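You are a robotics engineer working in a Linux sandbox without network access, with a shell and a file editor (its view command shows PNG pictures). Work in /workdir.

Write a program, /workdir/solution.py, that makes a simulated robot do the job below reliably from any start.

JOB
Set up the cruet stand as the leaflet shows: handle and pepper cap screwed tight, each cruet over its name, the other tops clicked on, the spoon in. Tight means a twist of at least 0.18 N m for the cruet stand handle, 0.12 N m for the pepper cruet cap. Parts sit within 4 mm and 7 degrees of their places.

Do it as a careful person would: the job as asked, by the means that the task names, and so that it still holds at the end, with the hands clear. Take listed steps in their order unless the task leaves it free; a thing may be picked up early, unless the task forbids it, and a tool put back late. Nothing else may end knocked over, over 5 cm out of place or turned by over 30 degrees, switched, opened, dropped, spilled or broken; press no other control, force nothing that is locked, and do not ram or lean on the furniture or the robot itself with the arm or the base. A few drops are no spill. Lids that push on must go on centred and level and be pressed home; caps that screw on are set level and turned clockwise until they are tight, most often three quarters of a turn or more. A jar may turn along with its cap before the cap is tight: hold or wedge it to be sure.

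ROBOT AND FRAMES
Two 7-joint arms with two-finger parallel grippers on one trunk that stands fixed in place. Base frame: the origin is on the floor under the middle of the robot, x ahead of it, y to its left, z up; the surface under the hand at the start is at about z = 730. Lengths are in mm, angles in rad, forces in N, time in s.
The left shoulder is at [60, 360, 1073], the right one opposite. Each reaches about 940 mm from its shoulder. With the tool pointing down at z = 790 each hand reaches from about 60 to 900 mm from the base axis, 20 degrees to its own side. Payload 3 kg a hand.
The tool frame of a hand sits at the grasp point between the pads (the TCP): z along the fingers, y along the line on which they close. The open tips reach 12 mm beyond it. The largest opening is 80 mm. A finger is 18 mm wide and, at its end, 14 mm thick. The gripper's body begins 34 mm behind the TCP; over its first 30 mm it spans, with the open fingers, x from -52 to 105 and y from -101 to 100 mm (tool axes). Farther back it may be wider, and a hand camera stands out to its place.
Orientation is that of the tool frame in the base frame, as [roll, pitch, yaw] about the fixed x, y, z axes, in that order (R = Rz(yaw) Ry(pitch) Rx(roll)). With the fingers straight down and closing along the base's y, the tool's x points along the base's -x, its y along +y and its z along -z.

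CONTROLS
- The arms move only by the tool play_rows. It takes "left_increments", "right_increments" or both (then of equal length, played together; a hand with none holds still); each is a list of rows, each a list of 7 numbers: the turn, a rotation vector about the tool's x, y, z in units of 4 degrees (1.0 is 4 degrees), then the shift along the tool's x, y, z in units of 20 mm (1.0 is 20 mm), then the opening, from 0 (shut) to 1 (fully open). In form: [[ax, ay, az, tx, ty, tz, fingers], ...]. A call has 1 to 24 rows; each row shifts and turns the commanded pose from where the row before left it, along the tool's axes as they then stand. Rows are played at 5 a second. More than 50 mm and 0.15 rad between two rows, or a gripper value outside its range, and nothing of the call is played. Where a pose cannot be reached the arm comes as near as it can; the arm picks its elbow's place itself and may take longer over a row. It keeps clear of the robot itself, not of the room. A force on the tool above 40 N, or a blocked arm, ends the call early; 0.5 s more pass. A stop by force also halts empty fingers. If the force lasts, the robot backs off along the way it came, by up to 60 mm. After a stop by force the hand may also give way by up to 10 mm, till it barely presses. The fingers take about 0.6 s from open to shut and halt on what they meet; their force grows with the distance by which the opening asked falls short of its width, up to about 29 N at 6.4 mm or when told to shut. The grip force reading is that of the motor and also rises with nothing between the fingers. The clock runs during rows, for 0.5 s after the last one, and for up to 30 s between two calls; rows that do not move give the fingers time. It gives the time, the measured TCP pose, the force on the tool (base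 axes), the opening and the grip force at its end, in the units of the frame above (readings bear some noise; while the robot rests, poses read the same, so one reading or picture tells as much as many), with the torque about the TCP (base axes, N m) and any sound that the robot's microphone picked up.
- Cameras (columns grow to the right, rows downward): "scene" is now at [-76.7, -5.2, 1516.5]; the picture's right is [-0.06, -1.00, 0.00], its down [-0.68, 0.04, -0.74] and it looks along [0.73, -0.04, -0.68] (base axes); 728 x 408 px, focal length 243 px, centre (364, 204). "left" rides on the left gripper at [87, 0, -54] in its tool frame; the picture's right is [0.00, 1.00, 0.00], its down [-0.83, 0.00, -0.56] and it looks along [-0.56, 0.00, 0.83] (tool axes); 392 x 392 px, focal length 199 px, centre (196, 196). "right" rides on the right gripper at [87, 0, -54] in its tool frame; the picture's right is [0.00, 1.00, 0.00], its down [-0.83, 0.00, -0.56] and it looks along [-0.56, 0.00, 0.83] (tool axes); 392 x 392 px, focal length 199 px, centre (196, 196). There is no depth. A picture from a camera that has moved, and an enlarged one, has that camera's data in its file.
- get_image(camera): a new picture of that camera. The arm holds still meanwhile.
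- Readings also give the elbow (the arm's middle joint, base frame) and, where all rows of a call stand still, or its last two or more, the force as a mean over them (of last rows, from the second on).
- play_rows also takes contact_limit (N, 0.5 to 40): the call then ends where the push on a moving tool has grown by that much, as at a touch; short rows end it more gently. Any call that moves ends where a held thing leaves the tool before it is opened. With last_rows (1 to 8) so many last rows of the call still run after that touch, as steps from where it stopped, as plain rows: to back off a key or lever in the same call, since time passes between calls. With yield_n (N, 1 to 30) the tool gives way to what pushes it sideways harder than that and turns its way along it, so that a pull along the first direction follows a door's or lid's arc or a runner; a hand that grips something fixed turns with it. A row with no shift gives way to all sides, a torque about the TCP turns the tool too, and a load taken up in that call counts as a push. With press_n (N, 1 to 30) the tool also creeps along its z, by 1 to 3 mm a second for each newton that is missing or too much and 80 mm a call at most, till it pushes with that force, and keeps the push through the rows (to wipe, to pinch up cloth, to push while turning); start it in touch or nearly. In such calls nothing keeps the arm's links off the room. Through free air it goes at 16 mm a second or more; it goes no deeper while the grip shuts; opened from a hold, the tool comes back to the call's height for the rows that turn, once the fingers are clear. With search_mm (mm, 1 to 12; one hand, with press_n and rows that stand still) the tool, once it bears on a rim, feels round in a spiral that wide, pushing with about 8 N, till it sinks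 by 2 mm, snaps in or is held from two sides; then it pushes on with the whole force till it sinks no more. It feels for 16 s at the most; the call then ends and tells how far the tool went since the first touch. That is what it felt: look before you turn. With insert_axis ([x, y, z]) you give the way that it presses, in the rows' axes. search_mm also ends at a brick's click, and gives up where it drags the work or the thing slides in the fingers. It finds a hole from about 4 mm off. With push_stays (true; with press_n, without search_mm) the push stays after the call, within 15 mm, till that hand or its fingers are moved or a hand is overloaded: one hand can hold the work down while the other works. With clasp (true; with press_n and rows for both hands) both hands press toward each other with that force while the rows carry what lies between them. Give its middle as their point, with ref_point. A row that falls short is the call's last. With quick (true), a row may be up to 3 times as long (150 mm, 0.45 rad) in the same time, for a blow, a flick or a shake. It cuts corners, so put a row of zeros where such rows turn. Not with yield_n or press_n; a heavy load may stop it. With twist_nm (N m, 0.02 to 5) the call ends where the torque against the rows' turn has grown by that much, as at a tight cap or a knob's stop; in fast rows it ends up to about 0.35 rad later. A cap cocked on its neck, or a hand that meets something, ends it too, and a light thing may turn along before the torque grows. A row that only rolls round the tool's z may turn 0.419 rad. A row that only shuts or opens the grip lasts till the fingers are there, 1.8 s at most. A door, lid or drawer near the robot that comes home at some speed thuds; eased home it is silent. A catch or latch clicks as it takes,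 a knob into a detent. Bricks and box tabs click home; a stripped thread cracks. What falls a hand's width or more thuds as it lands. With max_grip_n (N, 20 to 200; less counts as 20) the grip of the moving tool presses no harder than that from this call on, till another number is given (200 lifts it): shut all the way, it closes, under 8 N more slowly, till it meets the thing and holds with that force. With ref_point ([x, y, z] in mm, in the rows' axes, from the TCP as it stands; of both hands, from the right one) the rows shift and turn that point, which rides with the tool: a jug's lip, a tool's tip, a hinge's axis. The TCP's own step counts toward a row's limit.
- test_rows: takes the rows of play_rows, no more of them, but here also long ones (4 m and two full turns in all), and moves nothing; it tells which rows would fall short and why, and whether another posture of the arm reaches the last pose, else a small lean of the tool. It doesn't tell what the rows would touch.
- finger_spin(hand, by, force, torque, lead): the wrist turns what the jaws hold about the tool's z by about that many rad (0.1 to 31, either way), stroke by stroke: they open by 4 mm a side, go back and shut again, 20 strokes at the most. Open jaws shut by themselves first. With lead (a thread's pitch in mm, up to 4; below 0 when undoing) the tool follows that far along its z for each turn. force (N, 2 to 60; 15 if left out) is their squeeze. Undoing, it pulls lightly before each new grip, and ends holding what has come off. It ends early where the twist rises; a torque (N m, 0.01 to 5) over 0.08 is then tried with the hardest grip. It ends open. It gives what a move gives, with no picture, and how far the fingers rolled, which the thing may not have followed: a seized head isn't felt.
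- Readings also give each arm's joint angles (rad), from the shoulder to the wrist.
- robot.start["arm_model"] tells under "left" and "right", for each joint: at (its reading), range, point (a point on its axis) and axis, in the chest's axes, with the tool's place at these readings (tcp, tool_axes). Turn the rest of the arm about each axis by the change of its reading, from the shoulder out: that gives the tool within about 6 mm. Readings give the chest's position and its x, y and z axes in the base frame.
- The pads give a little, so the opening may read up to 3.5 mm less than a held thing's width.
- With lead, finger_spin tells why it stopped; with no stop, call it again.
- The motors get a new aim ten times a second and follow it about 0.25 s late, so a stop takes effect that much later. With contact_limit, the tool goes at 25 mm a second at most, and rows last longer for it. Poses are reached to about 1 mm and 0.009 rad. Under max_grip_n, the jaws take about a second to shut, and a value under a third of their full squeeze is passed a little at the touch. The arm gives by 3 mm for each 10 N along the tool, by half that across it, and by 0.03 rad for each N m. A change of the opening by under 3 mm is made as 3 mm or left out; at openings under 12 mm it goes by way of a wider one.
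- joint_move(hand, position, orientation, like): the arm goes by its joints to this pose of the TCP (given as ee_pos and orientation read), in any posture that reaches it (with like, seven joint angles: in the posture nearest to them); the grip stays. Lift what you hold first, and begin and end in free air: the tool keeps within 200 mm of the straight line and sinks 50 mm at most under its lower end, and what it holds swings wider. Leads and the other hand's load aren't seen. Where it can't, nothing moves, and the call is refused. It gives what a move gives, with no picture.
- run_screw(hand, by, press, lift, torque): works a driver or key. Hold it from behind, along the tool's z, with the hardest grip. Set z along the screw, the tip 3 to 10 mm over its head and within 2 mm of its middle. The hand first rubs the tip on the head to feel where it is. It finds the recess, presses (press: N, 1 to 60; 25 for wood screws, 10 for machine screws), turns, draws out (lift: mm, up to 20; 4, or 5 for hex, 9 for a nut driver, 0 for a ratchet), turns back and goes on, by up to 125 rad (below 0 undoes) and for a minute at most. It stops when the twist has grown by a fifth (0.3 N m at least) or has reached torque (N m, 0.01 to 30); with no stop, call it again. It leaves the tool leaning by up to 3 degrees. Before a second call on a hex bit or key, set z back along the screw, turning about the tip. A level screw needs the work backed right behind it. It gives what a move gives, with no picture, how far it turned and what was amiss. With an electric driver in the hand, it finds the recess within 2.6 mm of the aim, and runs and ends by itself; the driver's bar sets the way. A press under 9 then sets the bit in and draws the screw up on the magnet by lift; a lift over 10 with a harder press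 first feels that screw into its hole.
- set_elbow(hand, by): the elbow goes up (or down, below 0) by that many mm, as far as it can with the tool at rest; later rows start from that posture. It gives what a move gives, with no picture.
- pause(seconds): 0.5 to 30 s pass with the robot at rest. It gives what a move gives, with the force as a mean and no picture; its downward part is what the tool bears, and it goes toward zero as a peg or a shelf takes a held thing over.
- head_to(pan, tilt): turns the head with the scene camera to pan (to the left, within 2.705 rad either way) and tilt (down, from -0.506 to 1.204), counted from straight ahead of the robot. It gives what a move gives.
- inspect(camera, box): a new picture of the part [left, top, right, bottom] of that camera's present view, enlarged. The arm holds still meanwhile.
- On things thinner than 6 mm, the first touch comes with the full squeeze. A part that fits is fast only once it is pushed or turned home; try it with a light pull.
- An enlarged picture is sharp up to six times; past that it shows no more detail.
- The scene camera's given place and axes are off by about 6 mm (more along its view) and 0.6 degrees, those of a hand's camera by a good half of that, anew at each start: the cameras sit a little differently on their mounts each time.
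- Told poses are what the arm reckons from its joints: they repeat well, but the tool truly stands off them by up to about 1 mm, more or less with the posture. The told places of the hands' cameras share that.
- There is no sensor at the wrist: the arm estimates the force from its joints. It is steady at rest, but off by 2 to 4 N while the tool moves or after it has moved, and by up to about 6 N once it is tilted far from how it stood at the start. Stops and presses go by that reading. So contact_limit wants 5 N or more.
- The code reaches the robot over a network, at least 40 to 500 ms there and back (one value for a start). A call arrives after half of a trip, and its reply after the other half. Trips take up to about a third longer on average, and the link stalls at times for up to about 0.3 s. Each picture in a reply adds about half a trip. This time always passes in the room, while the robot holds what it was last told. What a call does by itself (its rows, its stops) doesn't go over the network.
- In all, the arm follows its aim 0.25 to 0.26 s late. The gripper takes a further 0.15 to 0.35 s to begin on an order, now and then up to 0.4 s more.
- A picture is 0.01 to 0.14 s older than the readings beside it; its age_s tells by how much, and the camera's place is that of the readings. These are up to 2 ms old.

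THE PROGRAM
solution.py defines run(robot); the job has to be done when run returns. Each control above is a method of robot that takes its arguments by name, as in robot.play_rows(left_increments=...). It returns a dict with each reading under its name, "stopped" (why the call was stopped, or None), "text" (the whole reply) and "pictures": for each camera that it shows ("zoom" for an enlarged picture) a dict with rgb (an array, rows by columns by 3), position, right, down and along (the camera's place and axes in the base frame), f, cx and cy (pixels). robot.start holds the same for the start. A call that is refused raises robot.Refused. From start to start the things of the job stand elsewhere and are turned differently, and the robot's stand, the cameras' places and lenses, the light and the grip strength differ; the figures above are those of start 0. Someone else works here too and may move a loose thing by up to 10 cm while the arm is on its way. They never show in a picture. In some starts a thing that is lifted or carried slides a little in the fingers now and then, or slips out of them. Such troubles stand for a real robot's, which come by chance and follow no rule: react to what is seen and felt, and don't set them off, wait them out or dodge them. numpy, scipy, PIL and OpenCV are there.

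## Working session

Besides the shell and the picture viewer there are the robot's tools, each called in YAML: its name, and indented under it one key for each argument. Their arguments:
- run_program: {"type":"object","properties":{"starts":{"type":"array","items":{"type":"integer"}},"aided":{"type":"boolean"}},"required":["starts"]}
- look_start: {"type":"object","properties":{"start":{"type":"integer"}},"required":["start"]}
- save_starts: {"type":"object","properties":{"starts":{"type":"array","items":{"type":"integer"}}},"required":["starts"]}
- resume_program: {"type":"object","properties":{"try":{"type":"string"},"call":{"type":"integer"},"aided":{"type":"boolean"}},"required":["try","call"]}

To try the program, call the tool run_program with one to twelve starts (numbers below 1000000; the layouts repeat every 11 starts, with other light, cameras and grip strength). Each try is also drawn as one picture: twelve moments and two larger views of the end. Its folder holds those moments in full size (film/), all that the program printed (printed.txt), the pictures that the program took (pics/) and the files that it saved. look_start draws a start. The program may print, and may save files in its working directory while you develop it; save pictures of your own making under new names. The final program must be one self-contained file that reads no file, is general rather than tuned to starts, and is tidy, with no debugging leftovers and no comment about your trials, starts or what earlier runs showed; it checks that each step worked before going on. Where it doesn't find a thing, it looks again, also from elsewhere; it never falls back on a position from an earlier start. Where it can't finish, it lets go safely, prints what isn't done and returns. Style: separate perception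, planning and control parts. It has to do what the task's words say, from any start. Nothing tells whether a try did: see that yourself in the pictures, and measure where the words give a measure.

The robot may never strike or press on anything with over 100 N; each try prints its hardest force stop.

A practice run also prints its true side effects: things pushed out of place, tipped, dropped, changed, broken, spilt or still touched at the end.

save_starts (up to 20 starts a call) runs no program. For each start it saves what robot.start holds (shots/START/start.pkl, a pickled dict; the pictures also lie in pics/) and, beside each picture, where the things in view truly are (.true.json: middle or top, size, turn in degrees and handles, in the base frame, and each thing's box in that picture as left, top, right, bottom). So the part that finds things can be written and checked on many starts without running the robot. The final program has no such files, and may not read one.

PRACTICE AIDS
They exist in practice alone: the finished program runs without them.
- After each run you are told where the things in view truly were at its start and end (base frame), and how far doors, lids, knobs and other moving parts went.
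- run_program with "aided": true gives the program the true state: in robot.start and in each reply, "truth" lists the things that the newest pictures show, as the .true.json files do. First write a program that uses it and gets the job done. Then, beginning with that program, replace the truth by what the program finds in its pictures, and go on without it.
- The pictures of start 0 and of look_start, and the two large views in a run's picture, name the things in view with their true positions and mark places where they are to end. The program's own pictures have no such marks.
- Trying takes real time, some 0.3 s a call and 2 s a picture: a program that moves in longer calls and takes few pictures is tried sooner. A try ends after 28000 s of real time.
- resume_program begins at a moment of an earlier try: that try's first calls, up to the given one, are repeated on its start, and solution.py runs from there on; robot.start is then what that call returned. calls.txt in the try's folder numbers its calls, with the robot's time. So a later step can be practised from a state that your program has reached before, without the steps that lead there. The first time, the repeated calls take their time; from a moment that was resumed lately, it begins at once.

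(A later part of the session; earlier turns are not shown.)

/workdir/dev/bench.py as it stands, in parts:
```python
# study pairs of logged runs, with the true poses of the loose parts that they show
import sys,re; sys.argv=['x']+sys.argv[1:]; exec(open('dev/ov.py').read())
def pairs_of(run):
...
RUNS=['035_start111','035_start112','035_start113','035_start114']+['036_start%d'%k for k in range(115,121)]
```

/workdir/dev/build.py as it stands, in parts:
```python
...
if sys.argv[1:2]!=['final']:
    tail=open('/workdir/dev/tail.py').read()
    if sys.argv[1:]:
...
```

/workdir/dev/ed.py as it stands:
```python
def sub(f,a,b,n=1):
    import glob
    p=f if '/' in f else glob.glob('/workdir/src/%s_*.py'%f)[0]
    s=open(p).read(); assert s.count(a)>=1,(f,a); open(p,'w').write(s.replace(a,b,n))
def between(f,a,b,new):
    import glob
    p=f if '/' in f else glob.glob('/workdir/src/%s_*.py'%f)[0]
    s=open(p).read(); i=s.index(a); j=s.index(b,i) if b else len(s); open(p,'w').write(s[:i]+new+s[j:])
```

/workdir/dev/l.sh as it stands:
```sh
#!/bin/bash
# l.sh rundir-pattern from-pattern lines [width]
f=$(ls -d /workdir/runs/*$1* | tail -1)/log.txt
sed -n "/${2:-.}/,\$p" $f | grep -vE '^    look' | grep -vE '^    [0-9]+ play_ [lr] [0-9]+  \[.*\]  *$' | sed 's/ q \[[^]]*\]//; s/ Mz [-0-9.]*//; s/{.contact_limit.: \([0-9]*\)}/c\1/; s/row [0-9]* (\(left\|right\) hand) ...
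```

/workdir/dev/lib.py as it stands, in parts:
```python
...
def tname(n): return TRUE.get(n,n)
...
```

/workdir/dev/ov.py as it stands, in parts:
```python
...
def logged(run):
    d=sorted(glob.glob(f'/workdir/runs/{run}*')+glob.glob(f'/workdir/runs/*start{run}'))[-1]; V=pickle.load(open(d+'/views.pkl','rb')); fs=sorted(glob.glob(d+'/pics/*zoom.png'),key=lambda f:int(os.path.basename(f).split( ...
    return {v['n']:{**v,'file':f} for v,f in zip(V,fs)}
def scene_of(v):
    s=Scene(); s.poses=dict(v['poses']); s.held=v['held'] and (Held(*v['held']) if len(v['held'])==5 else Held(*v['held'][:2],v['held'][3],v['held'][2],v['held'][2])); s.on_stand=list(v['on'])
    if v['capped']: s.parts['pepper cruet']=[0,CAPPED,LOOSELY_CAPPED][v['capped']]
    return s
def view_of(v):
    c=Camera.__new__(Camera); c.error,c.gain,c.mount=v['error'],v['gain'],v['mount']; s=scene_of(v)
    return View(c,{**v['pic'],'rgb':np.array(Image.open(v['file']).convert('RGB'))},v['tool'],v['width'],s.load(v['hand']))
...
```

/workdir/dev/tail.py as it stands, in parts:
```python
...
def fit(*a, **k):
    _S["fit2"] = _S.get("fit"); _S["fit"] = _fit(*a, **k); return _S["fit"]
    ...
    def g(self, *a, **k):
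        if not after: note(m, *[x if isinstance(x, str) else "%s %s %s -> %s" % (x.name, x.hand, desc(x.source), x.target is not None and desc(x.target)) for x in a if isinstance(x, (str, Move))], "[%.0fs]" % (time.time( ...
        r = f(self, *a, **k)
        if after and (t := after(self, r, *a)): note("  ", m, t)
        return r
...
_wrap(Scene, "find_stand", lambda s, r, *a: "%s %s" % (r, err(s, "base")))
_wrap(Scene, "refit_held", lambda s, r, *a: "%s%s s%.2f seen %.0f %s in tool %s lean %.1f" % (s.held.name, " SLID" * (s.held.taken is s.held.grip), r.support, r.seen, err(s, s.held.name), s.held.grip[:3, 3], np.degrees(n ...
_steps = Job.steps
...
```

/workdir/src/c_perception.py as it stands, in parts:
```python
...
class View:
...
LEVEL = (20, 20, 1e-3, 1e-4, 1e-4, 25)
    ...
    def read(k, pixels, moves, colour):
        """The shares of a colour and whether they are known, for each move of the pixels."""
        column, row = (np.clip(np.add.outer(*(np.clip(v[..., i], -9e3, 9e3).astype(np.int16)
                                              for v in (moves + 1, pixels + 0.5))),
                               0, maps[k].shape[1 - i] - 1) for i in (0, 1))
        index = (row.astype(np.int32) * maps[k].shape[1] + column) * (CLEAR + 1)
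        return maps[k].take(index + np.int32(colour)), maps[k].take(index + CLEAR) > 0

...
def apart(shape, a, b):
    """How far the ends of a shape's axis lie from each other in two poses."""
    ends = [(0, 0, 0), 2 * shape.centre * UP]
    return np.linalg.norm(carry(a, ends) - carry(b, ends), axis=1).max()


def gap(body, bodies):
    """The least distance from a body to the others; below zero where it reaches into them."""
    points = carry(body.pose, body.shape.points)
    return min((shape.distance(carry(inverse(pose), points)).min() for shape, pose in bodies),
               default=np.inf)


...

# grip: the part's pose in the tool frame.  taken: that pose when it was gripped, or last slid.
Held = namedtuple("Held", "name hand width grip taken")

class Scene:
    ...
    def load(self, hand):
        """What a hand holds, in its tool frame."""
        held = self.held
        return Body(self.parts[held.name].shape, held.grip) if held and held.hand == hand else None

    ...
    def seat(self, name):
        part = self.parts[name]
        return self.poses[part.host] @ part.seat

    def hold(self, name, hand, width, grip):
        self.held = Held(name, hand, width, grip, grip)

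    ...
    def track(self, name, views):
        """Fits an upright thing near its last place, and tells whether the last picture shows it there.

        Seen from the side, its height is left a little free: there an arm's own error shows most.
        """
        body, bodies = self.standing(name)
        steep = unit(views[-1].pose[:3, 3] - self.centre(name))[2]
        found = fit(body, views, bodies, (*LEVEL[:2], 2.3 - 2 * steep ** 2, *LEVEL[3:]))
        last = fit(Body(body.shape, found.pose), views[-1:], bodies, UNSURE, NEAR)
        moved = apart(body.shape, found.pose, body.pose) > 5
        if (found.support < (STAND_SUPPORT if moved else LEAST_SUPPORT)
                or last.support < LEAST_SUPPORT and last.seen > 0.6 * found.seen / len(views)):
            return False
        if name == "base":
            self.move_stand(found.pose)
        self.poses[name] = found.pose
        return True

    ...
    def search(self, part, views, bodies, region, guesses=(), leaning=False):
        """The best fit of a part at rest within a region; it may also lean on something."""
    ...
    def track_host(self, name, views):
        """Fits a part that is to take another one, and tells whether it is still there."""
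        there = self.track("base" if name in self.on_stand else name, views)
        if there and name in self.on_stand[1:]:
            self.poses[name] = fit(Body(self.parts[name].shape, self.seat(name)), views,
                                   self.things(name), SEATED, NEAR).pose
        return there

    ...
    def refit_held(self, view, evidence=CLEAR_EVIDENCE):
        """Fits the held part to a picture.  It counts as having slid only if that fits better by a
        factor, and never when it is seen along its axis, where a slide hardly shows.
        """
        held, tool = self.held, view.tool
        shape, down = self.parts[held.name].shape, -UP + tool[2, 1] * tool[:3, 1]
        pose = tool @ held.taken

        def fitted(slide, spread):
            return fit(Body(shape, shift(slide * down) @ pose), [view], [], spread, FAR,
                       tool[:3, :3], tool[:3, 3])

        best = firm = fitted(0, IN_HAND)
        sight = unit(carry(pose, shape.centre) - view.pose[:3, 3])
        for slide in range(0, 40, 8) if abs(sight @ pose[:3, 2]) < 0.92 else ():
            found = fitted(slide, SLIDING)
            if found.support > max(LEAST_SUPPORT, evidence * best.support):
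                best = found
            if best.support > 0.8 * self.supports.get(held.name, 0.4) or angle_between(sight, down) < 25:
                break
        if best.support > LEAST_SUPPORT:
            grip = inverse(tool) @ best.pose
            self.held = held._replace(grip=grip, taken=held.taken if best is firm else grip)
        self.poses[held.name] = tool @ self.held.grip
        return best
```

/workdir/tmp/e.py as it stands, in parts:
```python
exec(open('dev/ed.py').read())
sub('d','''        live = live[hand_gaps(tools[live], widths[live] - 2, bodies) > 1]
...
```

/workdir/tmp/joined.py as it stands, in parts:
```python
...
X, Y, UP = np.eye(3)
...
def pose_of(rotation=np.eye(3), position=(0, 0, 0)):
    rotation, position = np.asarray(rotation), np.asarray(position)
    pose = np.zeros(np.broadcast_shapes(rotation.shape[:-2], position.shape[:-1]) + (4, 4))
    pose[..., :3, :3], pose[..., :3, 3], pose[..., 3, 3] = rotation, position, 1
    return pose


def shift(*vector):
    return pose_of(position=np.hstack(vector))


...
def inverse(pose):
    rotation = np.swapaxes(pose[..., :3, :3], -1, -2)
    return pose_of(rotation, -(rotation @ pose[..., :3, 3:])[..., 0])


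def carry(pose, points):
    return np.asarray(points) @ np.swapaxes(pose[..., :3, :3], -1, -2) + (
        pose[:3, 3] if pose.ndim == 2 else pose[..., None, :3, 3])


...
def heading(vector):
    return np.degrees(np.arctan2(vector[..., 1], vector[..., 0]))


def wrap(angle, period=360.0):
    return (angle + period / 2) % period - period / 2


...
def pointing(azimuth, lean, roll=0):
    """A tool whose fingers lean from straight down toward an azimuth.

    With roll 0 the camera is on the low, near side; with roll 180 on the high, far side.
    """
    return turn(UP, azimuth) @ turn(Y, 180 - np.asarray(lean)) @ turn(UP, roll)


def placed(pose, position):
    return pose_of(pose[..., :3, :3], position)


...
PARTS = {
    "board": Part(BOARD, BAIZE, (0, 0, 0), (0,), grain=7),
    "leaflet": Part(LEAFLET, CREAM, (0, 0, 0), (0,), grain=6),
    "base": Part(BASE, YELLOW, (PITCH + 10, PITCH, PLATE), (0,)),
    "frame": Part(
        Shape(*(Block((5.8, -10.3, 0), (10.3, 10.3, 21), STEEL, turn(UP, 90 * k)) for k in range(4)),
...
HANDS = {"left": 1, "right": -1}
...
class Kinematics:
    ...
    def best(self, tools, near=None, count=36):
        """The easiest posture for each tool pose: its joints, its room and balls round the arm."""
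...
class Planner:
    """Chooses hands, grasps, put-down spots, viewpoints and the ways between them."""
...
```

```bash
cd /workdir && sed -n '/===== mount the frame/,/===== mount the handle/p' runs/036_start115/log.txt | cut -c1-150 | head -50; sed -n '/===== mount the mustard cruet/,/===== mount the oil stopper/p' runs/037_start121/log.txt | cut -c1-130 | head -24
```

```text
===== mount the frame () call 199 [377s]
study frame [377s]
    201 play_ r 15  [ 761.4 -120.1  978.5] az-0 l32 r180 F [ 1.6  1.  -0.2] Mz -0.11 w 33.4 q [ 1.7 -1.2  0.7 -2. ]  
    look 203 pic 41
    205 play_ r 9  [ 762.  -278.1  979. ] az-0 l32 r180 F [ 0.5  1.1 -0.1] Mz -0.06 w 33.4 q [ 1.9 -1.2  0.5 -2.2]  
    look 207 pic 42
   find frame True s0.74 err [0.4 0.7 0.7] t0/0 y49/49@0
reach_for frame right [ 852.1 -201.   767.5] az-41 l20 r180 -> [736.4 112.2 812.5] az1 l20 r180 [394s]
    208 play_ r 3  [ 762. -278.  979.] az-0 l32 r180 F [ 0.5  1.1 -0.1] Mz -0.05 w 30.4 q [ 1.9 -1.2  0.5 -2.2]  
    210 play_ r 9  [ 838.9 -189.3  898.6] az-41 l20 r180 F [ 1.2  0.4 -0.8] Mz 0.0 w 30.4 q [ 1.1 -1.   1.1 -1.7]  
    211 play_ r 1  [ 838.9 -189.3  900.2] az-41 l20 r180 F [ 2.2  0.  -0.4] Mz -0.07 w 30.4 q [ 1.1 -1.   1.1 -1.7]  
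    look 213 pic 43
   refit frame True s0.72 err [0.6 0.4 0.7] t0/0 y49/49@0
    214 play_ r 4  [ 839.1 -189.5  813.9] az-41 l20 r180 F [1.2 0.4 1.3] Mz -0.1 w 30.4 q [ 1.1 -1.   1.  -1.7]  
    look 216 pic 44
   refit frame True s0.71 err [0.6 0.3 0.7] t0/0 y49/49@0
    217 play_ r 10 {'contact_limit': 8} [ 850.3 -198.6  775.4] az-41 l20 r180 F [0.5 0.9 0.8] Mz 0.08 w 30.4 q [ 1.  -1.   1.  -1.7]  
    218 play_ r 3 {'contact_limit': 8} [ 852.8 -201.6  767.2] az-40 l20 r180 F [0.6 0.7 0.6] Mz 0.02 w 30.4 q [ 1.  -1.   0.9 -1.7]  
    219 play_ r 3  [ 853.  -201.5  767.5] az-40 l20 r180 F [0.2 0.9 0.5] Mz 0.05 w 20.7 q [ 1.  -1.   0.9 -1.7]  
    221 play_ r 4  [ 852.1 -202.   797.4] az-41 l20 r180 F [ 0.9 -0.3 -1.9] Mz -0.06 w 20.7 q [ 1.  -1.1  1.  -1.7]  
    look 223 pic 45
   refit_held frame s0.63 seen 901 err [ 0.5 -0.3 -0.1] t1/1 y49/49@0 in tool [-9.1  0.  23.2] lean 20.6
insert frame right [ 852.  -201.8  797.3] az-41 l20 r180 -> [735.8 112.2 812. ] az2 l21 r180 [414s]
    225 play_ r 16  [736.8 112.4 895.4] az1 l21 r180 F [ 0.9 -0.8 -0.8] Mz -0.09 w 20.7 q [ 1.1 -1.1  1.  -2.1]  
    look 227 pic 46
   refit_held frame s0.62 seen 588 err [ 1.3  0.6 -0.3] t0/1 y91/91@0 in tool [-9.3 -0.2 23.5] lean 20.4
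   track base False 1 views s0.07/0.08 seen 766/762 err [42.4 42.2  0.1] t0/0 y1/-86@0
!!!!! MISHAP the base is no longer where it was
recover [419s]
    229 play_ r 18 {'contact_limit': 10} [738.  113.5 985.9] az1 l21 r180 F [1.5 0.  0.1] Mz -0.07 w 20.7 q [ 1.  -1.   1.1 -2.1]  
find_stand [423s]
    231 play_ r 7  [ 645.2  190.9 1008.4] az0 l32 r180 F [ 0.9  0.5 -2.2] Mz -0.1 w 20.7 q [ 1.3 -1.2  1.1 -1.8]  
    look 233 pic 47
    235 play_ r 9  [ 645.7   34.4 1009. ] az0 l32 r180 F [-0.5  1.  -0.4] Mz -0.07 w 20.7 q [ 1.8 -1.2  0.8 -1.8]  
    look 237 pic 48
   find_stand True err [-0.6  1.   0.2] t0/0 y4/-86@0
   notice_strays ['base']
    look 239 pic 49
   refit_held frame s0.60 seen 901 err [1.  0.5 1. ] t12/12 y90/90@0 in tool [-9.3  0.1 22.9] lean 20.5
put_down frame right [ 645.8   34.5 1009.1] az0 l32 r180 -> [ 852.7 -175.1  769.9] az1 l21 r180 [436s]
    241 play_ r 17  [ 853.1 -176.9  811. ] az-0 l21 r180 F [ 0.4  0.4 -1.8] Mz -0.03 w 20.7 q [ 1.2 -1.1  0.8 -2.4]  
    look 243 pic 50
   refit_held frame s0.67 seen 895 err [1.4 0.3 0.7] t0/1 y90/90@0 in tool [-9.3  0.2 23. ] lean 20.7
    244 play_ r 6 {'contact_limit': 8} [ 852.7 -174.5  782.2] az1 l21 r180 F [ 0.4 -1.  -1.2] Mz 0.0 w 20.7 q [ 1.1 -1.1  0.7 -2.4]  
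    245 play_ r 22 {'contact_limit': 6} [ 852.8 -173.7  767.3] az1 l20 r180 F [ 1.   0.  -1.6] Mz -0.05 w 20.7 q [ 1.1 -1.1  0.7 -2.4] row 11 (right h
let_go [445s]
    246 play_ r 3  [ 852.8 -173.8  767.3] az1 l20 r180 F [ 0.8 -0.2 -1.8] Mz -0.02 w 31.6 q [ 1.1 -1.1  0.7 -2.4]  
    247 play_ r 5  [ 834.9 -174.4  814.1] az1 l21 r180 F [ 1.4 -0.6 -0.4] Mz -0.08 w 31.6 q [ 1.3 -1.1  0.7 -2.4]  
===== mount the frame () call 247 [447s]
study frame [447s]
===== mount the mustard cruet () call 803 [1559s]
study mustard cruet [1559s]
    804 play_ r 13  [ 570.5 -124.2 1100.3] az103 l60 r180 F [ 0.1 -0.8 -0.7] Mz 0.07 w 44.0 q [2.  1.2 1.5 1. ]  
    805 joint r 0  [ 499.5 -449.9 1150.1] az0 l20 r180 F [ 0.1 -0.3  0.9] Mz 0.06 w 44.0 q [ 2.5 -0.2  0.8 -3.2]  
    808 play_ l 14  [545.7 217.1 999.7] az-0 l32 r180 F [1.7 0.9 1.4] Mz 0.03 w 31.4 q [ 2.6 -0.7  0.1 -2.2]  
    look 810 pic 133
    812 play_ l 9  [544.9  59.9 999.6] az0 l32 r180 F [-0.3  0.8  0.4] Mz -0.06 w 31.4 q [ 2.4 -0.9  0.4 -1.9]  
    look 814 pic 134
   find mustard cruet True s0.82 err [1.1 2.1 0.9] t0/0 y-73/46@0
reach_for mustard cruet right [630.7 140.9 802.6] az-28 l60 r180 -> [711.4 -12.5 816. ] az-47 l60 r180 [1589s]
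    815 play_ l 7  [ 545.1   59.4 1099.7] az0 l32 r180 F [ 0.9  0.  -1.5] Mz 0.04 w 31.4 q [ 2.3 -0.5  0.6 -2.2]  
    816 joint l 0  [ 499.7  450.1 1150.4] az-0 l20 r180 F [1.2 1.1 0.5] Mz 0.09 w 31.4 q [ 2.5 -0.2  0.9 -3.2]  
    818 play_ r 3  [ 499.5 -450.1 1150.1] az0 l20 r180 F [ 1.1  0.9 -0.8] Mz -0.03 w 48.0 q [ 2.5 -0.2  0.8 -3.2]  
    820 play_ r 24  [578.2  70.9 947.1] az-25 l54 r180 F [-1.3  1.   1.9] Mz 0.01 w 48.0 q [ 1.8 -1.5  1.2 -1. ]  
    821 play_ r 5  [592.7 161.1 911.7] az-28 l60 r180 F [0.  0.4 0.2] Mz 0.17 w 48.0 q [ 1.4 -1.6  1.4 -1. ]  
    822 play_ r 1  [592.7 161.4 913.7] az-27 l60 r180 F [-0.6  0.2  0.9] Mz 0.08 w 48.0 q [ 1.4 -1.6  1.4 -1. ]  
    look 824 pic 135
   refit mustard cruet True s0.69 err [0.1 1.4 0.9] t0/0 y-73/46@0
    825 play_ r 4  [592.2 161.2 827.6] az-28 l60 r180 F [-0.8 -0.1  1.6] Mz 0.22 w 48.0 q [ 1.3 -1.6  1.4 -0.9]  
    look 827 pic 136
   refit mustard cruet False s0.08 err [-29.9 -75.6   0.9] t0/0 y-73/47@0
!!!!! MISHAP the mustard cruet is no longer where it was
recover [1601s]
    829 play_ r 22 {'contact_limit': 10} [553.2 180.9 911.9] az-27 l60 r180 F [-1.   1.8  0.2] Mz 0.02 w 48.0 q [ 1.4 -1.5  1.5 -0
```

```bash
cd /workdir && dev/l.sh 037_start123 "===== mount the mustard cruet" 75 200
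```

```text
===== mount the mustard cruet () call 869 [1606s]
study mustard cruet [1606s]
   find mustard cruet True s0.55 err [-0.9 -2.4  2.1] t76/78 y92/85@0
reach_for mustard cruet left [904.7 253.  761.2] az9 l34 r180 -> [ 752.9 -101.   770.7] az-55 l25 r180 [1638s]
   refit mustard cruet True s0.50 err [-1.9 -2.2  1.1] t82/78 y92/85@0
   refit mustard cruet True s0.48 err [-1.2 -2.1  1.3] t79/78 y92/85@0
    893 play_ l 10 c8 [900.8 252.6 767.7] az9 l31 r180 F [1.8 0.4 2.6] w 48.2  
    894 play_ l 2 c8 [904.6 253.2 761. ] az9 l31 r180 F [-0.3 -0.3  2.7] w 48.2  
   refit_held mustard cruet s0.49 seen 237 err [-0.7 -1.2  2.3] t79/79 y92/85@0 in tool [-23.2   0.9  -1.7] lean 110.2
put_down mustard cruet left [904.7 253.  761.2] az9 l34 r180 -> [ 752.9 -101.   770.7] az-55 l25 r180 [1658s]
   refit_held mustard cruet s0.66 seen 255 err [-0.3 -0.6  1.5] t90/90 y-0/0@0 in tool [-23.   -0.2  -1. ] lean 109.9
    907 play_ l 6 c8 [ 752.9 -100.6  783.9] az-54 l25 r180 F [-1.  -1.4  3.2] w 37.5  
    908 play_ l 22 c6 [ 753.5 -100.5  768.8] az-54 l25 r180 F [ 0.5 -1.2  4.5] w 37.5 touch 
let_go [1675s]
study mustard cruet [1677s]
   find mustard cruet True s0.72 err [-1.4  0.1  0.3] t90/90 y0/0@0
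reach_for mustard cruet right [ 752.6 -136.5  767.9] az90 l20 r0 -> [692.8 122.8 813.5] az-33 l70 r180 [1705s]
   refit mustard cruet True s0.74 err [-1.9  0.   0.3] t90/90 y-0/0@0
   refit mustard cruet True s0.69 err [-2.1  0.1  0.3] t90/90 y-0/0@0
    934 play_ r 9 c8 [ 752.3 -139.2  775.7] az90 l20 r0 F [0.9 0.5 0.2] w 48.2  
    935 play_ r 3 c8 [ 752.  -137.   767.9] az90 l20 r0 F [0.6 1.9 0.9] w 48.2  
   refit_held mustard cruet s0.44 seen 231 err [-2.1 -0.4 -0.3] t89/90 y-0/-1@0 in tool [-53.1   0.9  27.1] lean 69.3
insert mustard cruet right [ 752.6 -136.5  767.9] az90 l20 r0 -> [692.8 122.8 813.5] az-33 l70 r180 [1720s]
   refit_held mustard cruet s0.56 seen 227 err [-1.8  0.1  0.6] t1/1 y57/45@0 in tool [-54.    1.1  26.8] lean 69.5
   track base True 1 views s0.49/0.51 seen 532/530 err [0.2 0.7 0.1] t0/0 y-4/-92@0
   refit_held mustard cruet s0.55 seen 227 err [-2.   0.6  1.2] t0/0 y57/45@0 in tool [-54.2   1.   26.8] lean 69.2
   track base True 2 views s0.49/0.50 seen 1347/809 err [ 0.1  0.4 -0.5] t0/0 y-4/-92@0
   refit_held mustard cruet s0.61 seen 235 err [-3.5  0.6  1. ] t2/0 y57/45@0 in tool [-54.2   1.4  24.6] lean 71.4
   track base True 3 views s0.47/0.44 seen 1873/520 err [ 0.   0.3 -0.5] t0/0 y-4/-92@0
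    953 play_ r 24 c6 [693.3 125.5 852. ] az-33 l71 r180 F [-1.  -1.  -1.9] w 36.5 touch 
    956 play_ r 24 c6 [696.3 125.  854. ] az-34 l72 r180 F [ 0.9 -0.4  1.1] w 36.5 touch 
    959 play_ r 24 c6 [694.8 126.6 854. ] az-33 l72 r180 F [ 0.8 -0.3  0.1] w 36.5 touch 
    962 play_ r 24 c6 [693.9 126.2 852.7] az-33 l71 r180 F [ 1.1 -0.1 -0.4] w 36.5 touch 
    965 play_ r 24 c6 [692.2 125.6 851. ] az-33 l72 r180 F [-0.3 -1.6 -1.2] w 36.5 touch 
    968 play_ r 24 c6 [692.8 124.  851.7] az-33 l71 r180 F [-0.4  0.1 -0.3] w 36.5 touch 
    971 play_ r 24 c6 [694.5 123.9 853.6] az-33 l72 r180 F [0.6 1.1 0.7] w 36.5 touch 
insert mustard cruet right [ 752.6 -136.5  767.9] az90 l20 r0 -> [692.8 122.8 813.5] az-33 l70 r180 [1779s]
   refit_held mustard cruet s0.56 seen 225 err [-2.3 -0.5  0.8] t1/1 y56/44@0 in tool [-53.9   1.4  27.1] lean 69.3
   track base True 1 views s0.47/0.49 seen 542/545 err [0.2 0.4 0.1] t0/0 y-4/-92@0
   refit_held mustard cruet s0.55 seen 227 err [-2.3  0.3  1.2] t0/0 y57/45@0 in tool [-53.9   1.1  27.1] lean 69.2
   track base True 2 views s0.48/0.50 seen 1383/822 err [ 0.2  0.2 -0.6] t0/0 y-4/-92@0
   refit_held mustard cruet s0.61 seen 233 err [-3.4  0.6  1.4] t2/0 y57/45@0 in tool [-54.4   1.3  25.1] lean 71.0
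   track base True 3 views s0.46/0.45 seen 1909/527 err [ 0.2  0.2 -0.5] t0/0 y-4/-92@0
    984 play_ r 24 c6 [694.9 125.1 853.2] az-34 l71 r180 F [ 0.6 -1.2 -1. ] w 36.5 touch 
    987 play_ r 24 c6 [697.8 124.8 854.1] az-33 l71 r180 F [ 0.  -0.3 -0.8] w 36.5 touch 
    990 play_ r 24 c6 [695.6 126.5 854.1] az-34 l71 r180 F [ 1.  -1.   0.9] w 36.5 touch 
    993 play_ r 24 c6 [692.7 126.7 852.2] az-33 l71 r180 F [ 0.1 -2.   0.4] w 36.5 touch 
    996 play_ r 24 c6 [692.3 125.1 816.8] az-33 l71 r180 F [-0.1 -1.5  2.6] w 36.5  
    997 play_ r 10 c6 [692.3 125.2 816.8] az-33 l71 r180 F [ 0.7 -1.   0.8] w 36.5 touch 
let_go [1828s]
check_seat mustard cruet [1829s]
   track base True 2 views s0.46/0.49 seen 2570/1271 err [ 0.1  0.2 -0.3] t0/0 y-4/-92@0
   is_seated mustard cruet True s0.58 seen 450 off [ 0.9 -0.1 -0.4] 1.0 err [-1.4  0.2 -0.3] t0/0 y-4/46@0
===== mount the oil stopper () call 1004 [1836s]
study oil stopper [1836s]
   find oil stopper True s0.83 err [-0.6 -1.5  1.1] t82/82 y-37/103@0
reach_for oil stopper left [601.6 239.1 763.7] az53 l22 r0 -> [757.8 124.9 860.5] az-109 l60 r180 [1856s]
   refit oil stopper True s0.82 err [-0.5 -1.5  1.1] t82/82 y-37/103@0
   refit oil stopper True s0.76 err [-0.3 -1.3  1.1] t82/82 y-37/103@0
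    1028 play_ l 10 c8 [599.8 236.4 770.2] az53 l22 r0 F [ 0.2 -2.5  4.4] w 33.5  
    1029 play_ l 2 c8 [602.8 239.3 764. ] az55 l22 r0 F [ 1.5 -1.6  4.7] w 33.5  
   refit_held oil stopper s0.45 seen 70 err [-0.1 -1.2  1.4] t82/82 y-37/112@0 in tool [-24.4  -0.3  23.3] lean 60.0
insert oil stopper left [601.6 239.1 763.7] az53 l22 r0 -> [757.8 124.9 860.5] az-109 l60 r180 [1875s]
   refit_held oil stopper s0.69 seen 70 err [-0.1 -0.1  1.2] t0/1 y-18/84@0 in tool [-23.8  -0.   24.3] lean 60.0
   track base True 1 views s0.43/0.43 seen 1316/1305 err [ 0.6 -0.6  0.2] t0/0 y-3/-92@0
   track_host True err [-0.7  0.2  0.2] t0/0 y-3/-111@0
   refit_held oil stopper s0.68 seen 70 err [-0.3 -0.4  2. ] t0/1 y-18/84@0 in tool [-23.6  -0.3  24.4] lean 60.0
   track base True 2 views s0.43/0.43 seen 2686/1382 err [ 0.6 -0.9  0.1] t0/0 y-3/-92@0
   track_host True err [-0.3 -0.5  0.1] t0/0 y-3/-111@0
   refit_held oil stopper s0.59 seen 69 err [-0.  -1.1  2.1] t0/1 y-18/84@0 in tool [-23.8  -0.2  24.2] lean 60.0
   track base True 3 views s0.43/0.42 seen 3819/1135 err [ 0.7 -0.7  0.3] t0/0 y-3/-92@0
   track_host True err [-0.  -0.5  0.3] t0/0 y-3/-111@0
    1046 play_ l 19 c6 [758.8 124.3 863.7] az-109 l60 r180 F [ 0.1 -2.6  4.5] w 21.2 touch 
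    1047 play_ l 8 {'press_n': 14} [759.3 124.  863.5] az-109 l60 r180 F [-1.9 -2.  13.6] w 21.2  
    1048 play_ l 8 {'press_n': 24} [759.8 124.1 862. ] az-109 l61 r180 F [-3.8 -1.2 22.9] w 21.2  {'heard': 'snap'}
```

```bash
cd /workdir && dev/l.sh 037_start127 "===== mount the handle" 70 200 | grep -v "play_ [lr] [0-9]* c8" | sed -n '1,/tighten/p'; dev/l.sh 037_start127 "===== mount the oil stopper" 40 200 | grep -v "play_ [lr] [0-9]* c8" | sed -n '1,/let_go/p'
```

```text
===== mount the handle () call 198 [503s]
study handle [503s]
   find handle True s0.70 err [-0.9 -0.5  1. ] t92/92 y93/92@0
reach_for handle left [ 715.5 -130.8  760.5] az3 l18 r180 -> [634.9 -83.9 763.5] az90 l18 r180 [520s]
   refit handle True s0.64 err [-0.6  0.3  1. ] t92/92 y93/92@0
   refit handle True s0.61 err [-0.3  0.4  1. ] t92/92 y93/92@0
   refit_held handle s0.64 seen 478 err [-0.6  1.3 -0.3] t92/92 y93/93@0 in tool [-13.6  -0.7   4.5] lean 110.7
put_down handle left [ 715.5 -130.8  760.5] az3 l18 r180 -> [634.9 -83.9 763.5] az90 l18 r180 [543s]
   refit_held handle s0.61 seen 486 err [-0.7  0.7 -0.7] t93/92 y-180/180@0 in tool [-13.1  -0.1   4.6] lean 110.4
    234 play_ l 21 c6 [635.1 -86.  759.9] az90 l18 r180 F [0.3 2.8 1.2] w 17.3 touch 
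let_go [553s]
study handle [555s]
   find handle True s0.76 err [ 0.8 -0.4  0. ] t92/92 y179/180@0
   find spoon True s0.65 err [ 0.9 -0.2  0.7] t95/95 y57/67@0
reach_for handle left [633.6 -51.1 759.3] az-91 l12 r0 -> [737.6  34.8 856. ] az35 l80 r180 [573s]
   refit handle True s0.72 err [0.6 0.2 0. ] t92/92 y179/180@0
   refit handle True s0.68 err [0.6 0.2 0. ] t92/92 y179/180@0
   refit_held handle s0.48 seen 290 err [0.8 0.2 0.8] t93/93 y179/179@0 in tool [-44.2   0.1  16.2] lean 80.4
insert handle left [633.6 -51.1 759.3] az-91 l12 r0 -> [737.6  34.8 856. ] az35 l80 r180 [594s]
   refit_held handle s0.41 seen 184 err [ 1.2 -0.1 -0.1] t0/1 y125/119@0 in tool [-43.8   0.9  17.3] lean 80.1
   track base True 1 views s0.38/0.40 seen 109/115 err [-1.5  0.3  0.3] t0/0 y8/-90@0
   refit_held handle s0.39 seen 227 err [-0.   0.   0.2] t1/1 y132/126@0 in tool [-43.7   0.1  16.9] lean 80.5
   track base True 2 views s0.37/0.40 seen 262/138 err [-4.7 -0.6  0.3] t0/0 y10/-90@0
   refit_held handle s0.40 seen 267 err [0.1 0.5 0.1] t0/1 y136/129@0 in tool [-43.8   0.1  16.9] lean 80.3
   track base True 3 views s0.39/0.45 seen 455/216 err [-4.2 -1.2  0.3] t0/0 y8/-90@0
    272 play_ l 20 c6 [733.8  32.8 867.9] az44 l80 r180 F [-5.2  0.8 -0.3] w 9.4 touch 
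    275 play_ l 19 c6 [736.3  32.5 867.6] az43 l80 r180 F [-3.6  0.1  0.3] w 9.4 touch 
    278 play_ l 19 c6 [734.3  33.6 867.8] az44 l80 r180 F [-3.9 -0.3 -0.8] w 9.0 touch 
    281 play_ l 20 c6 [732.8  33.6 867.8] az43 l80 r180 F [-4.6 -0.4  0.4] w 9.4 touch 
    284 play_ l 19 c6 [732.5  33.3 867.9] az43 l80 r180 F [-3.9 -1.  -1.3] w 9.4 touch 
    287 play_ l 19 c6 [732.9  31.  867.6] az43 l81 r180 F [-3.8  0.3  0.1] w 9.4 touch 
    290 play_ l 20 c6 [735.3  30.8 868.1] az44 l80 r180 F [-2.5  0.5 -1.3] w 9.4 touch 
insert handle left [633.6 -51.1 759.3] az-91 l12 r0 -> [737.6  34.8 856. ] az35 l80 r180 [633s]
   refit_held handle s0.42 seen 183 err [ 1.3  0.  -0.1] t0/0 y125/119@0 in tool [-43.9   0.5  17.3] lean 80.0
   track base True 1 views s0.38/0.38 seen 124/123 err [-4.4  0.1  0.3] t0/0 y9/-90@0
   refit_held handle s0.41 seen 233 err [ 0.5  0.4 -0.6] t0/0 y134/128@0 in tool [-43.9   0.2  17. ] lean 80.0
   track base True 2 views s0.37/0.41 seen 279/145 err [-4.8 -0.5  0.3] t0/0 y11/-90@0
   refit_held handle s0.42 seen 266 err [ 1.   0.3 -0.6] t0/0 y136/130@0 in tool [-43.7   0.2  17.4] lean 80.0
   track base True 3 views s0.39/0.44 seen 486/226 err [-4.2 -0.9  0.4] t0/0 y9/-90@0
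    303 play_ l 20 c6 [734.   32.3 867.7] az45 l80 r180 F [-6.8  0.   0.2] w 9.4 touch 
    306 play_ l 19 c6 [737.   33.  856.7] az44 l80 r180 F [-3.1  0.2 -4.1] w 9.4 touch 
let_go [656s]
check_seat handle [658s]
   track base True 2 views s0.52/0.55 seen 1310/435 err [-0.4  1.2  0.8] t0/0 y-0/-90@0
   is_seated handle True s0.47 seen 743 off [ 0.7  0.5 -0.3] 1.0 err [-0.4  1.2 -0.6] t0/0 y125/126@0
===== tighten the handle () call 313 [662s]
===== mount the oil stopper () call 855 [1658s]
study oil stopper [1658s]
   find oil stopper True s0.83 err [0.7 1.3 1.1] t82/82 y-56/84@0
reach_for oil stopper left [629.5 173.7 763.3] az34 l32 r0 -> [774.4  75.9 857.9] az-94 l50 r180 [1679s]
   refit oil stopper True s0.80 err [0.5 1.1 1.1] t82/82 y-56/84@0
   refit oil stopper True s0.75 err [0.4 1.1 1.1] t82/82 y-56/84@0
   refit_held oil stopper s0.56 seen 75 err [0.2 0.6 0.5] t82/83 y-56/74@0 in tool [-17.6   0.7  25.6] lean 50.0
insert oil stopper left [629.5 173.7 763.3] az34 l32 r0 -> [774.4  75.9 857.9] az-94 l50 r180 [1697s]
   refit_held oil stopper s0.65 seen 73 err [ 0.2  0.3 -0.5] t0/1 y-4/92@0 in tool [-17.4   0.   25.7] lean 50.0
   track base True 1 views s0.42/0.42 seen 1444/1436 err [0.5 0.7 0.3] t0/0 y-3/-93@0
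   track_host True err [1.3 1.8 0.2] t0/0 y-3/-129@0
   refit_held oil stopper s0.65 seen 75 err [ 0.8  0.8 -0.3] t0/1 y-4/92@0 in tool [-17.6  -0.2  25.1] lean 50.0
   track base True 2 views s0.41/0.43 seen 2889/1442 err [0.6 0.9 0.3] t0/0 y-3/-93@0
   track_host True err [1.6 2.  0.3] t0/0 y-3/-129@0
   refit_held oil stopper s0.70 seen 73 err [ 0.7  1.2 -0.2] t0/2 y-4/92@0 in tool [-17.6  -0.1  25.3] lean 50.0
   track base True 3 views s0.41/0.40 seen 4036/1167 err [0.5 0.8 0.2] t0/0 y-3/-93@0
   track_host True err [1.4 2.2 0.2] t0/0 y-3/-129@0
    897 play_ l 19 c6 [773.   76.2 867.5] az-94 l50 r180 F [-1.1  3.3 -4.9] w 21.6 touch 
    900 play_ l 20 c6 [775.8  76.6 867.9] az-93 l50 r180 F [-0.7  4.8 -3.9] w 21.6 touch 
    903 play_ l 19 c6 [775.2  77.6 867.6] az-94 l50 r180 F [ 0.5  2.7 -2.4] w 21.6 touch 
    906 play_ l 19 c6 [774.   77.1 867.3] az-94 l50 r180 F [-0.7  3.8 -2.4] w 21.6 touch 
    909 play_ l 19 c6 [772.7  76.  858.9] az-94 l50 r180 F [ 0.7  2.6 -2.3] w 21.6 touch 
    910 play_ l 8 {'press_n': 14} [773.6  76.  857.2] az-93 l50 r180 F [ 0.1  4.2 13.9] w 21.6  {'heard': 'snap'}
    911 play_ l 8 {'press_n': 1} [772.8  76.  857.3] az-93 l50 r180 F [0.6 4.1 1.7] w 21.6  
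let_go [1748s]
```

```bash
cd /workdir && export OMP_NUM_THREADS=1 OPENBLAS_NUM_THREADS=1 && cat > tmp/t46.py <<'E'
exec(open('dev/bench.py').read())
rs=(RUNS+['037_start%d'%k for k in (121,122,123,124,125,127)])[int(sys.argv[1])::2]
def inserts(r):
    out=[]; cur=None; last=None
    for l in open(f'runs/{r}/log.txt'):
        if l.startswith('insert '): cur=dict(name=re.match(r'insert (.*?) (left|right)',l)[1],looks=[],pre=last,touch=[]); out.append(cur)
        elif l.startswith(('let_go','!!!!!','=====')): 
            if cur and l.startswith('let_go'): cur['ok']=True
            cur=None
        elif l.startswith('    look'):
            last=int(l.split()[1])
            if cur: cur['looks'].append(last)
        elif cur and "'contact_limit': 6" in l: cur['touch'].append(np.array(re.search(r'\} \[(.*?)\]',l)[1].split(),float))
    return [c for c in out if len(c['looks'])==3]
if __name__=='sol' and len(sys.argv)==2:
  res=[]
  for r in rs:
    Lg=logged(r)
    for c in inserts(r):
        name=c['name']; V=[view_of(Lg[k]) for k in c['looks']]; s0=scene_of(Lg[c['looks'][0]]); host=s0.parts[name].host
        rec=dict(run=r,name=name,c=c,tool=V[-1].tool,truth=Lg[c['looks'][-1]]['truth'],grips=[s0.held.grip],sup=[0.5],seats={},host=host)
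        s=scene_of(Lg[c['looks'][0]]); s.poses['leaflet']=s.poses['leaflet']@shift(-96.5,0,0)
        for v in V:
            f=s.refit_held(v); rec['grips'].append(s.held.grip); rec['sup'].append(f.support)
        for yaw in (25,1.5,0.5):
            g['LEVEL']=(20,20,1e-3,1e-4,1e-4,yaw); s=scene_of(Lg[c['looks'][0]]); s.poses['leaflet']=s.poses['leaflet']@shift(-96.5,0,0)
            ok=[s.track_host(host,V[:k]) for k in (1,2,3)]
            rec['seats'][yaw]=(s.seat(name),s.poses[host],all(ok))
        res.append(rec)
    print(r,flush=True)
  pickle.dump(res,open('tmp/t46_%s.pkl'%sys.argv[1],'wb'))
E
time (python tmp/t46.py 0 & python tmp/t46.py 1; wait)
```

```text
035_start111
035_start112
035_start113
035_start114
036_start115
036_start116
036_start117
036_start118
Still running in the background as job /tmp/bash_jobs.1000/24095a06b319 (pid 8778).
```

```bash
cd /workdir && cat /tmp/bash_jobs.1000/24095a06b319/stdout /tmp/bash_jobs.1000/24095a06b319/stderr; ps aux | grep t46 | head
```

```text
035_start111
035_start112
035_start113
035_start114
036_start115
036_start116
036_start117
036_start118
036_start119
036_start120
037_start121
037_start122
037_start123
037_start124
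agent     9105  0.0  0.0   4320  2664 ?        S    07:58   0:00 grep t46
```

```bash
cd /workdir && sleep 150; cat > tmp/t47.py <<'E'
exec(open('dev/bench.py').read())
R=pickle.load(open('tmp/t46_0.pkl','rb'))+pickle.load(open('tmp/t46_1.pkl','rb'))
rows=[]
for rec in R:
    n=rec['name']; th=rec['truth'].get(tname(rec['host'])); tp=rec['truth'].get(tname(n))
    if not th or not tp: continue
    G=rec['grips']; sh=PARTS[n].shape
    def med(G):
        return min(G,key=lambda a:sum(apart(sh,a,b) for b in G))
    def mean(G):
        return pose_of(Rotation.from_matrix(np.array(G)[:,:3,:3]).mean().as_matrix(),np.mean(G,0)[:3,3])
    out=[]
    for grip in (G[-1],med(G[1:]),mean(G[1:]),mean(G)):
        P=rec['tool']@grip; e=carry(P,sh.centre)-tp['centre']
        o=[]
        for yaw in (25,1.5,0.5):
            seat,hp,ok=rec['seats'][yaw]; eh=carry(hp,PARTS[rec['host']].shape.centre)-th['centre']
            if rec['host']=='base':
                dy=wrap(heading(hp[:3,0])-th['yaw']-90); eh=eh+np.radians(dy)*np.cross(UP,seat[:3,3]-hp[:3,3])
            o.append(np.linalg.norm((eh-e)[:2]))
        out.append(o)
    rows.append((rec['run'],n,np.array(out),len(rec['c']['touch'])))
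A=np.array([r[2] for r in rows]); print(len(A)); print('mean\n',A.mean(0),'\nrms\n',np.sqrt((A**2).mean(0)),'\n>2.5\n',(A>2.5).sum(0),'\nmax\n',A.max(0))
for r in rows:
    if r[2].max()>2.5: print(r[0],r[1],r[2].ravel(),r[3])
E
python tmp/t47.py
```

```text
Traceback (most recent call last):
  File "/workdir/tmp/t47.py", line 2, in <module>
    R=pickle.load(open('tmp/t46_0.pkl','rb'))+pickle.load(open('tmp/t46_1.pkl','rb'))
                                                          ~~~~^^^^^^^^^^^^^^^^^^^^^^
FileNotFoundError: [Errno 2] No such file or directory: 'tmp/t46_1.pkl'
```

```bash
cd /workdir; cat /tmp/bash_jobs.1000/24095a06b319/stdout /tmp/bash_jobs.1000/24095a06b319/stderr | tail -8; ps aux | grep t46 | head -3; ls -la tmp/t46_*; grep -n "PLAIN_SUPPORT" src/*.py; python tmp/t47.py
```

```text
037_start123
037_start124
037_start125
037_start127

real	22m57.839s
user	45m5.854s
sys	0m1.196s
agent     9150  0.0  0.0   4320  2700 ?        S    08:09   0:00 grep t46
-rw-r--r-- 1 agent agent 318806 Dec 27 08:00 tmp/t46_0.pkl
-rw-r--r-- 1 agent agent 327968 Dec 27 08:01 tmp/t46_1.pkl
src/c_perception.py:161:LEAST_SUPPORT, STAND_SUPPORT, STRAY_SUPPORT, PLAIN_SUPPORT = 0.2, 0.32, 0.4, 0.5
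src/c_perception.py:509:            if seated.support > PLAIN_SUPPORT or name in (self.parts[top].host for top in self.on_stand):
154
mean
 [[1.14 1.11 1.11]
 [1.11 1.08 1.08]
 [1.11 1.08 1.09]
 [1.12 1.09 1.09]] 
rms
 [[1.44 1.38 1.38]
 [1.38 1.32 1.33]
 [1.39 1.33 1.33]
 [1.4  1.34 1.35]] 
>2.5
 [[ 8  7  9]
 [ 7  6  8]
 [ 8  8  9]
 [11  9 11]] 
max
 [[5.41 5.4  5.34]
 [5.41 5.4  5.34]
 [5.29 5.29 5.23]
 [5.25 5.25 5.19]]
036_start117 pepper cap [3.   2.97 2.98 2.83 2.8  2.81 2.88 2.85 2.86 2.81 2.78 2.79] 1
036_start119 oil stopper [2.69 2.69 2.69 2.27 2.27 2.27 2.37 2.37 2.38 2.55 2.55 2.56] 6
037_start123 handle [2.96 2.95 2.96 2.89 2.88 2.89 2.68 2.67 2.68 2.62 2.61 2.62] 2
037_start123 pepper cap [2.49 2.49 2.57 2.49 2.49 2.57 2.57 2.57 2.65 2.54 2.54 2.63] 1
037_start123 mustard cruet [4.46 4.46 4.46 3.53 3.53 3.53 3.84 3.84 3.84 3.64 3.64 3.64] 7
037_start123 mustard cruet [4.44 4.44 4.45 3.72 3.72 3.73 3.9  3.89 3.9  4.1  4.09 4.1 ] 6
037_start125 oil cruet [2.44 2.43 2.44 2.04 2.04 2.05 2.17 2.17 2.18 2.5  2.5  2.51] 1
035_start112 pepper cap [2.33 2.33 2.37 2.33 2.33 2.37 2.49 2.49 2.53 2.47 2.47 2.51] 1
036_start116 pepper cap [3.62 3.62 3.6  3.89 3.89 3.87 3.77 3.77 3.75 3.68 3.68 3.66] 1
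036_start120 pepper cap [2.46 2.49 2.5  2.47 2.5  2.51 2.49 2.52 2.53 2.41 2.44 2.46] 1
037_start122 oil cruet [1.95 1.94 1.94 1.88 1.88 1.88 1.77 1.77 1.77 2.75 2.74 2.74] 1
037_start127 handle [4.64 0.92 0.95 4.64 0.92 0.95 4.92 1.27 1.3  4.7  1.11 1.14] 7
037_start127 handle [5.41 5.4  5.34 5.41 5.4  5.34 5.29 5.29 5.23 5.25 5.25 5.19] 2
```

```bash
cd /workdir && export OMP_NUM_THREADS=1 OPENBLAS_NUM_THREADS=1 && python - <<'E'
exec(open('dev/ed.py').read())
sub('c','''# grip: the part's pose in the tool frame.  taken: that pose when it was gripped, or last slid.
Held = namedtuple("Held", "name hand width grip taken")''','''# grip: the part's pose in the tool frame.  fits: all such poses found since it was taken, or last slid.
Held = namedtuple("Held", "name hand width grip fits")''')
sub('c','self.held = Held(name, hand, width, grip, grip)','self.held = Held(name, hand, width, grip, [grip])')
sub('c','pose = tool @ held.taken','pose = tool @ held.fits[0]')
sub('c','''            grip = inverse(tool) @ best.pose
            self.held = held._replace(grip=grip, taken=held.taken if best is firm else grip)
''','''            fits = held.fits * (best is firm) + [inverse(tool) @ best.pose]
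            self.held = held._replace(grip=middlemost(shape, fits[:-4:-1]), fits=fits)
''')
sub('c','''def gap(body, bodies):''','''def middlemost(shape, poses):
    return min(poses, key=lambda pose: sum(apart(shape, pose, other) for other in poses))


def gap(body, bodies):''')
sub('c','found = fit(body, views, bodies, (*LEVEL[:2], 2.3 - 2 * steep ** 2, *LEVEL[3:]))','found = fit(body, views, bodies, (*LEVEL[:2], 2.3 - 2 * steep ** 2, *LEVEL[3:5], 1.5))')
sub('dev/tail.py','(s.held.taken is s.held.grip)','(len(s.held.fits) == 1)')
sub('dev/ov.py',"s.on_stand=list(v['on'])","s.on_stand=list(v['on'])\n    if s.held and not isinstance(s.held.fits,list): s.held=s.held._replace(fits=[s.held.fits])")
E
cat > tmp/t48.py <<'E'
exec(open('dev/bench.py').read())
st=pickle.load(open('shots/0/start.pkl','rb')); P=Planner(st)
for hand in HANDS:
    k=P.arms[hand]; print(hand,k.limits[6],k.shoulder)
    for x,y in ((741,-47),(758,14),(725,91),(745,40),(736,112),(746,-86),(745,-10),(770,0),(790,0),(680,80),(650,0)):
        az=np.arange(-240,241,20)
        T=placed(pointing(az,0*az),np.array([x,y,919.]))
        j,room,_=k.best(T); print((x,y),' '.join('%3d'%(100*r) if r>-0.9 else '  .' for r in room))
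    print(az,j[:,6])
E
python tmp/t48.py
```

```text
left [-3.65  2.08] [  59.9  359.9 1073. ]
(741, -47)  15  28  27  28  28  28  27  28  28  28  28  28  28  28  28  28  26   .  15  28  27  28  28  28  27
(758, 14)  15  44  46  46  45  46  46  46  45  46  46  46  45  46  46  45  42  15  15  44  46  46  45  46  46
(725, 91)  30  46  61  91  91  91  91  91  91  91  91  91  91  91  91  61  46  30  30  46  61  91  91  91  91
(745, 40)  30  46  61  66  66  66  66  66  66  66  66  66  66  66  66  61  46  30  30  46  61  66  66  66  66
(736, 112)  30  46  61  90  90  90  90  90  90  90  90  90  90  90  90  61  46  30  30  46  61  90  90  90  90
(746, -86)   .   .   .   .   .   .   .   .   .   .   .   .   .   .   .   .   .   .   .   .   .   .   .   .   .
(745, -10)  30  45  46  46  46  46  46  46  46  46  46  46  46  46  46  46  42  15  30  45  46  46  46  46  46
(770, 0)  15  23  23  23  23  23  23  23  23  23  23  23  23  23  23  23  23   .  15  23  23  23  23  23  23
(790, 0)   .   .   .   .   .   .   .   .   .   .   .   .   .   .   .   .   .   .   .   .   .   .   .   .   .
(680, 80)  30  46  61  92 111 111 111 111 111 111 111 111 111 111  92  61  46  46  30  46  61  92 111 111 111
(650, 0)  46  46  77 106 106 106 106 106 106 106 106 106 106 106  77  46  46  30  46  46  77 106 106 106 106
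[-240 -220 -200 -180 -160 -140 -120 -100  -80  -60  -40  -20    0   20   40   60   80  100  120  140  160  180  200  220  240] [-3.18 -3.18 -2.87 -2.56 -2.26 -1.79 -1.48 -1.17 -0.86 -0.4  -0.09  0.22  0.53  0.99  1.3   1.61  1.61  1.77 -3.18 -3.18 -2.87 -2.56 -2.26 -1.79 -1.48]
right [-3.65  2.08] [  59.9 -360.1 1073. ]
(741, -47)  71  71  70  71  61  46  30  30  46  61  71  71  70  71  71  71  70  71  71  71  70  71  61  46  30
(758, 14)  30  30  30  29  30  30  15   .  29  30  30  30  30  30  30  30  30  29  30  30  30  29  30  30  15
(725, 91)   5   5   5   5   5   4   3   .   4   5   5   5   4   5   5   5   4   5   5   5   5   5   5   4   3
(745, 40)  27  28  28  28  27  28  15   .  26  28  27  28  28  28  27  28  28  28  27  28  28  28  27  28  15
(736, 112)   .   .   .   .   .   .   .   .   .   .   .   .   .   .   .   .   .   .   .   .   .   .   .   .   .
(746, -86)  78  78  78  78  61  46  30  30  46  61  78  78  78  78  78  78  78  78  78  78  78  78  61  46  30
(745, -10)  55  55  55  54  55  46  30  15  46  46  55  55  55  55  55  55  55  55  55  55  55  54  55  46  30
(770, 0)  23  23  23  23  23  23  15   .  22  23  23  23  23  23  23  23  23  23  23  23  23  23  23  23  15
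(790, 0)   .   .   .   .   .   .   .   .   .   .   .   .   .   .   .   .   .   .   .   .   .   .   .   .   .
(680, 80)  63  62  62  62  63  46  46  15  30  46  63  62  62  62  63  62  62  62  63  62  62  62  63  46  46
(650, 0) 106 105 106 106  77  46  46  30  46  46  77 106 106 106 106 105 106 106 106 105 106 106  77  46  46
[-240 -220 -200 -180 -160 -140 -120 -100  -80  -60  -40  -20    0   20   40   60   80  100  120  140  160  180  200  220  240] [-1.48 -1.79 -2.26 -2.56 -2.87 -3.18 -3.18  1.77  1.61  1.61  1.3   0.99  0.53  0.22 -0.09 -0.4  -0.86 -1.17 -1.48 -1.79 -2.26 -2.56 -2.87 -3.18 -3.18]
```

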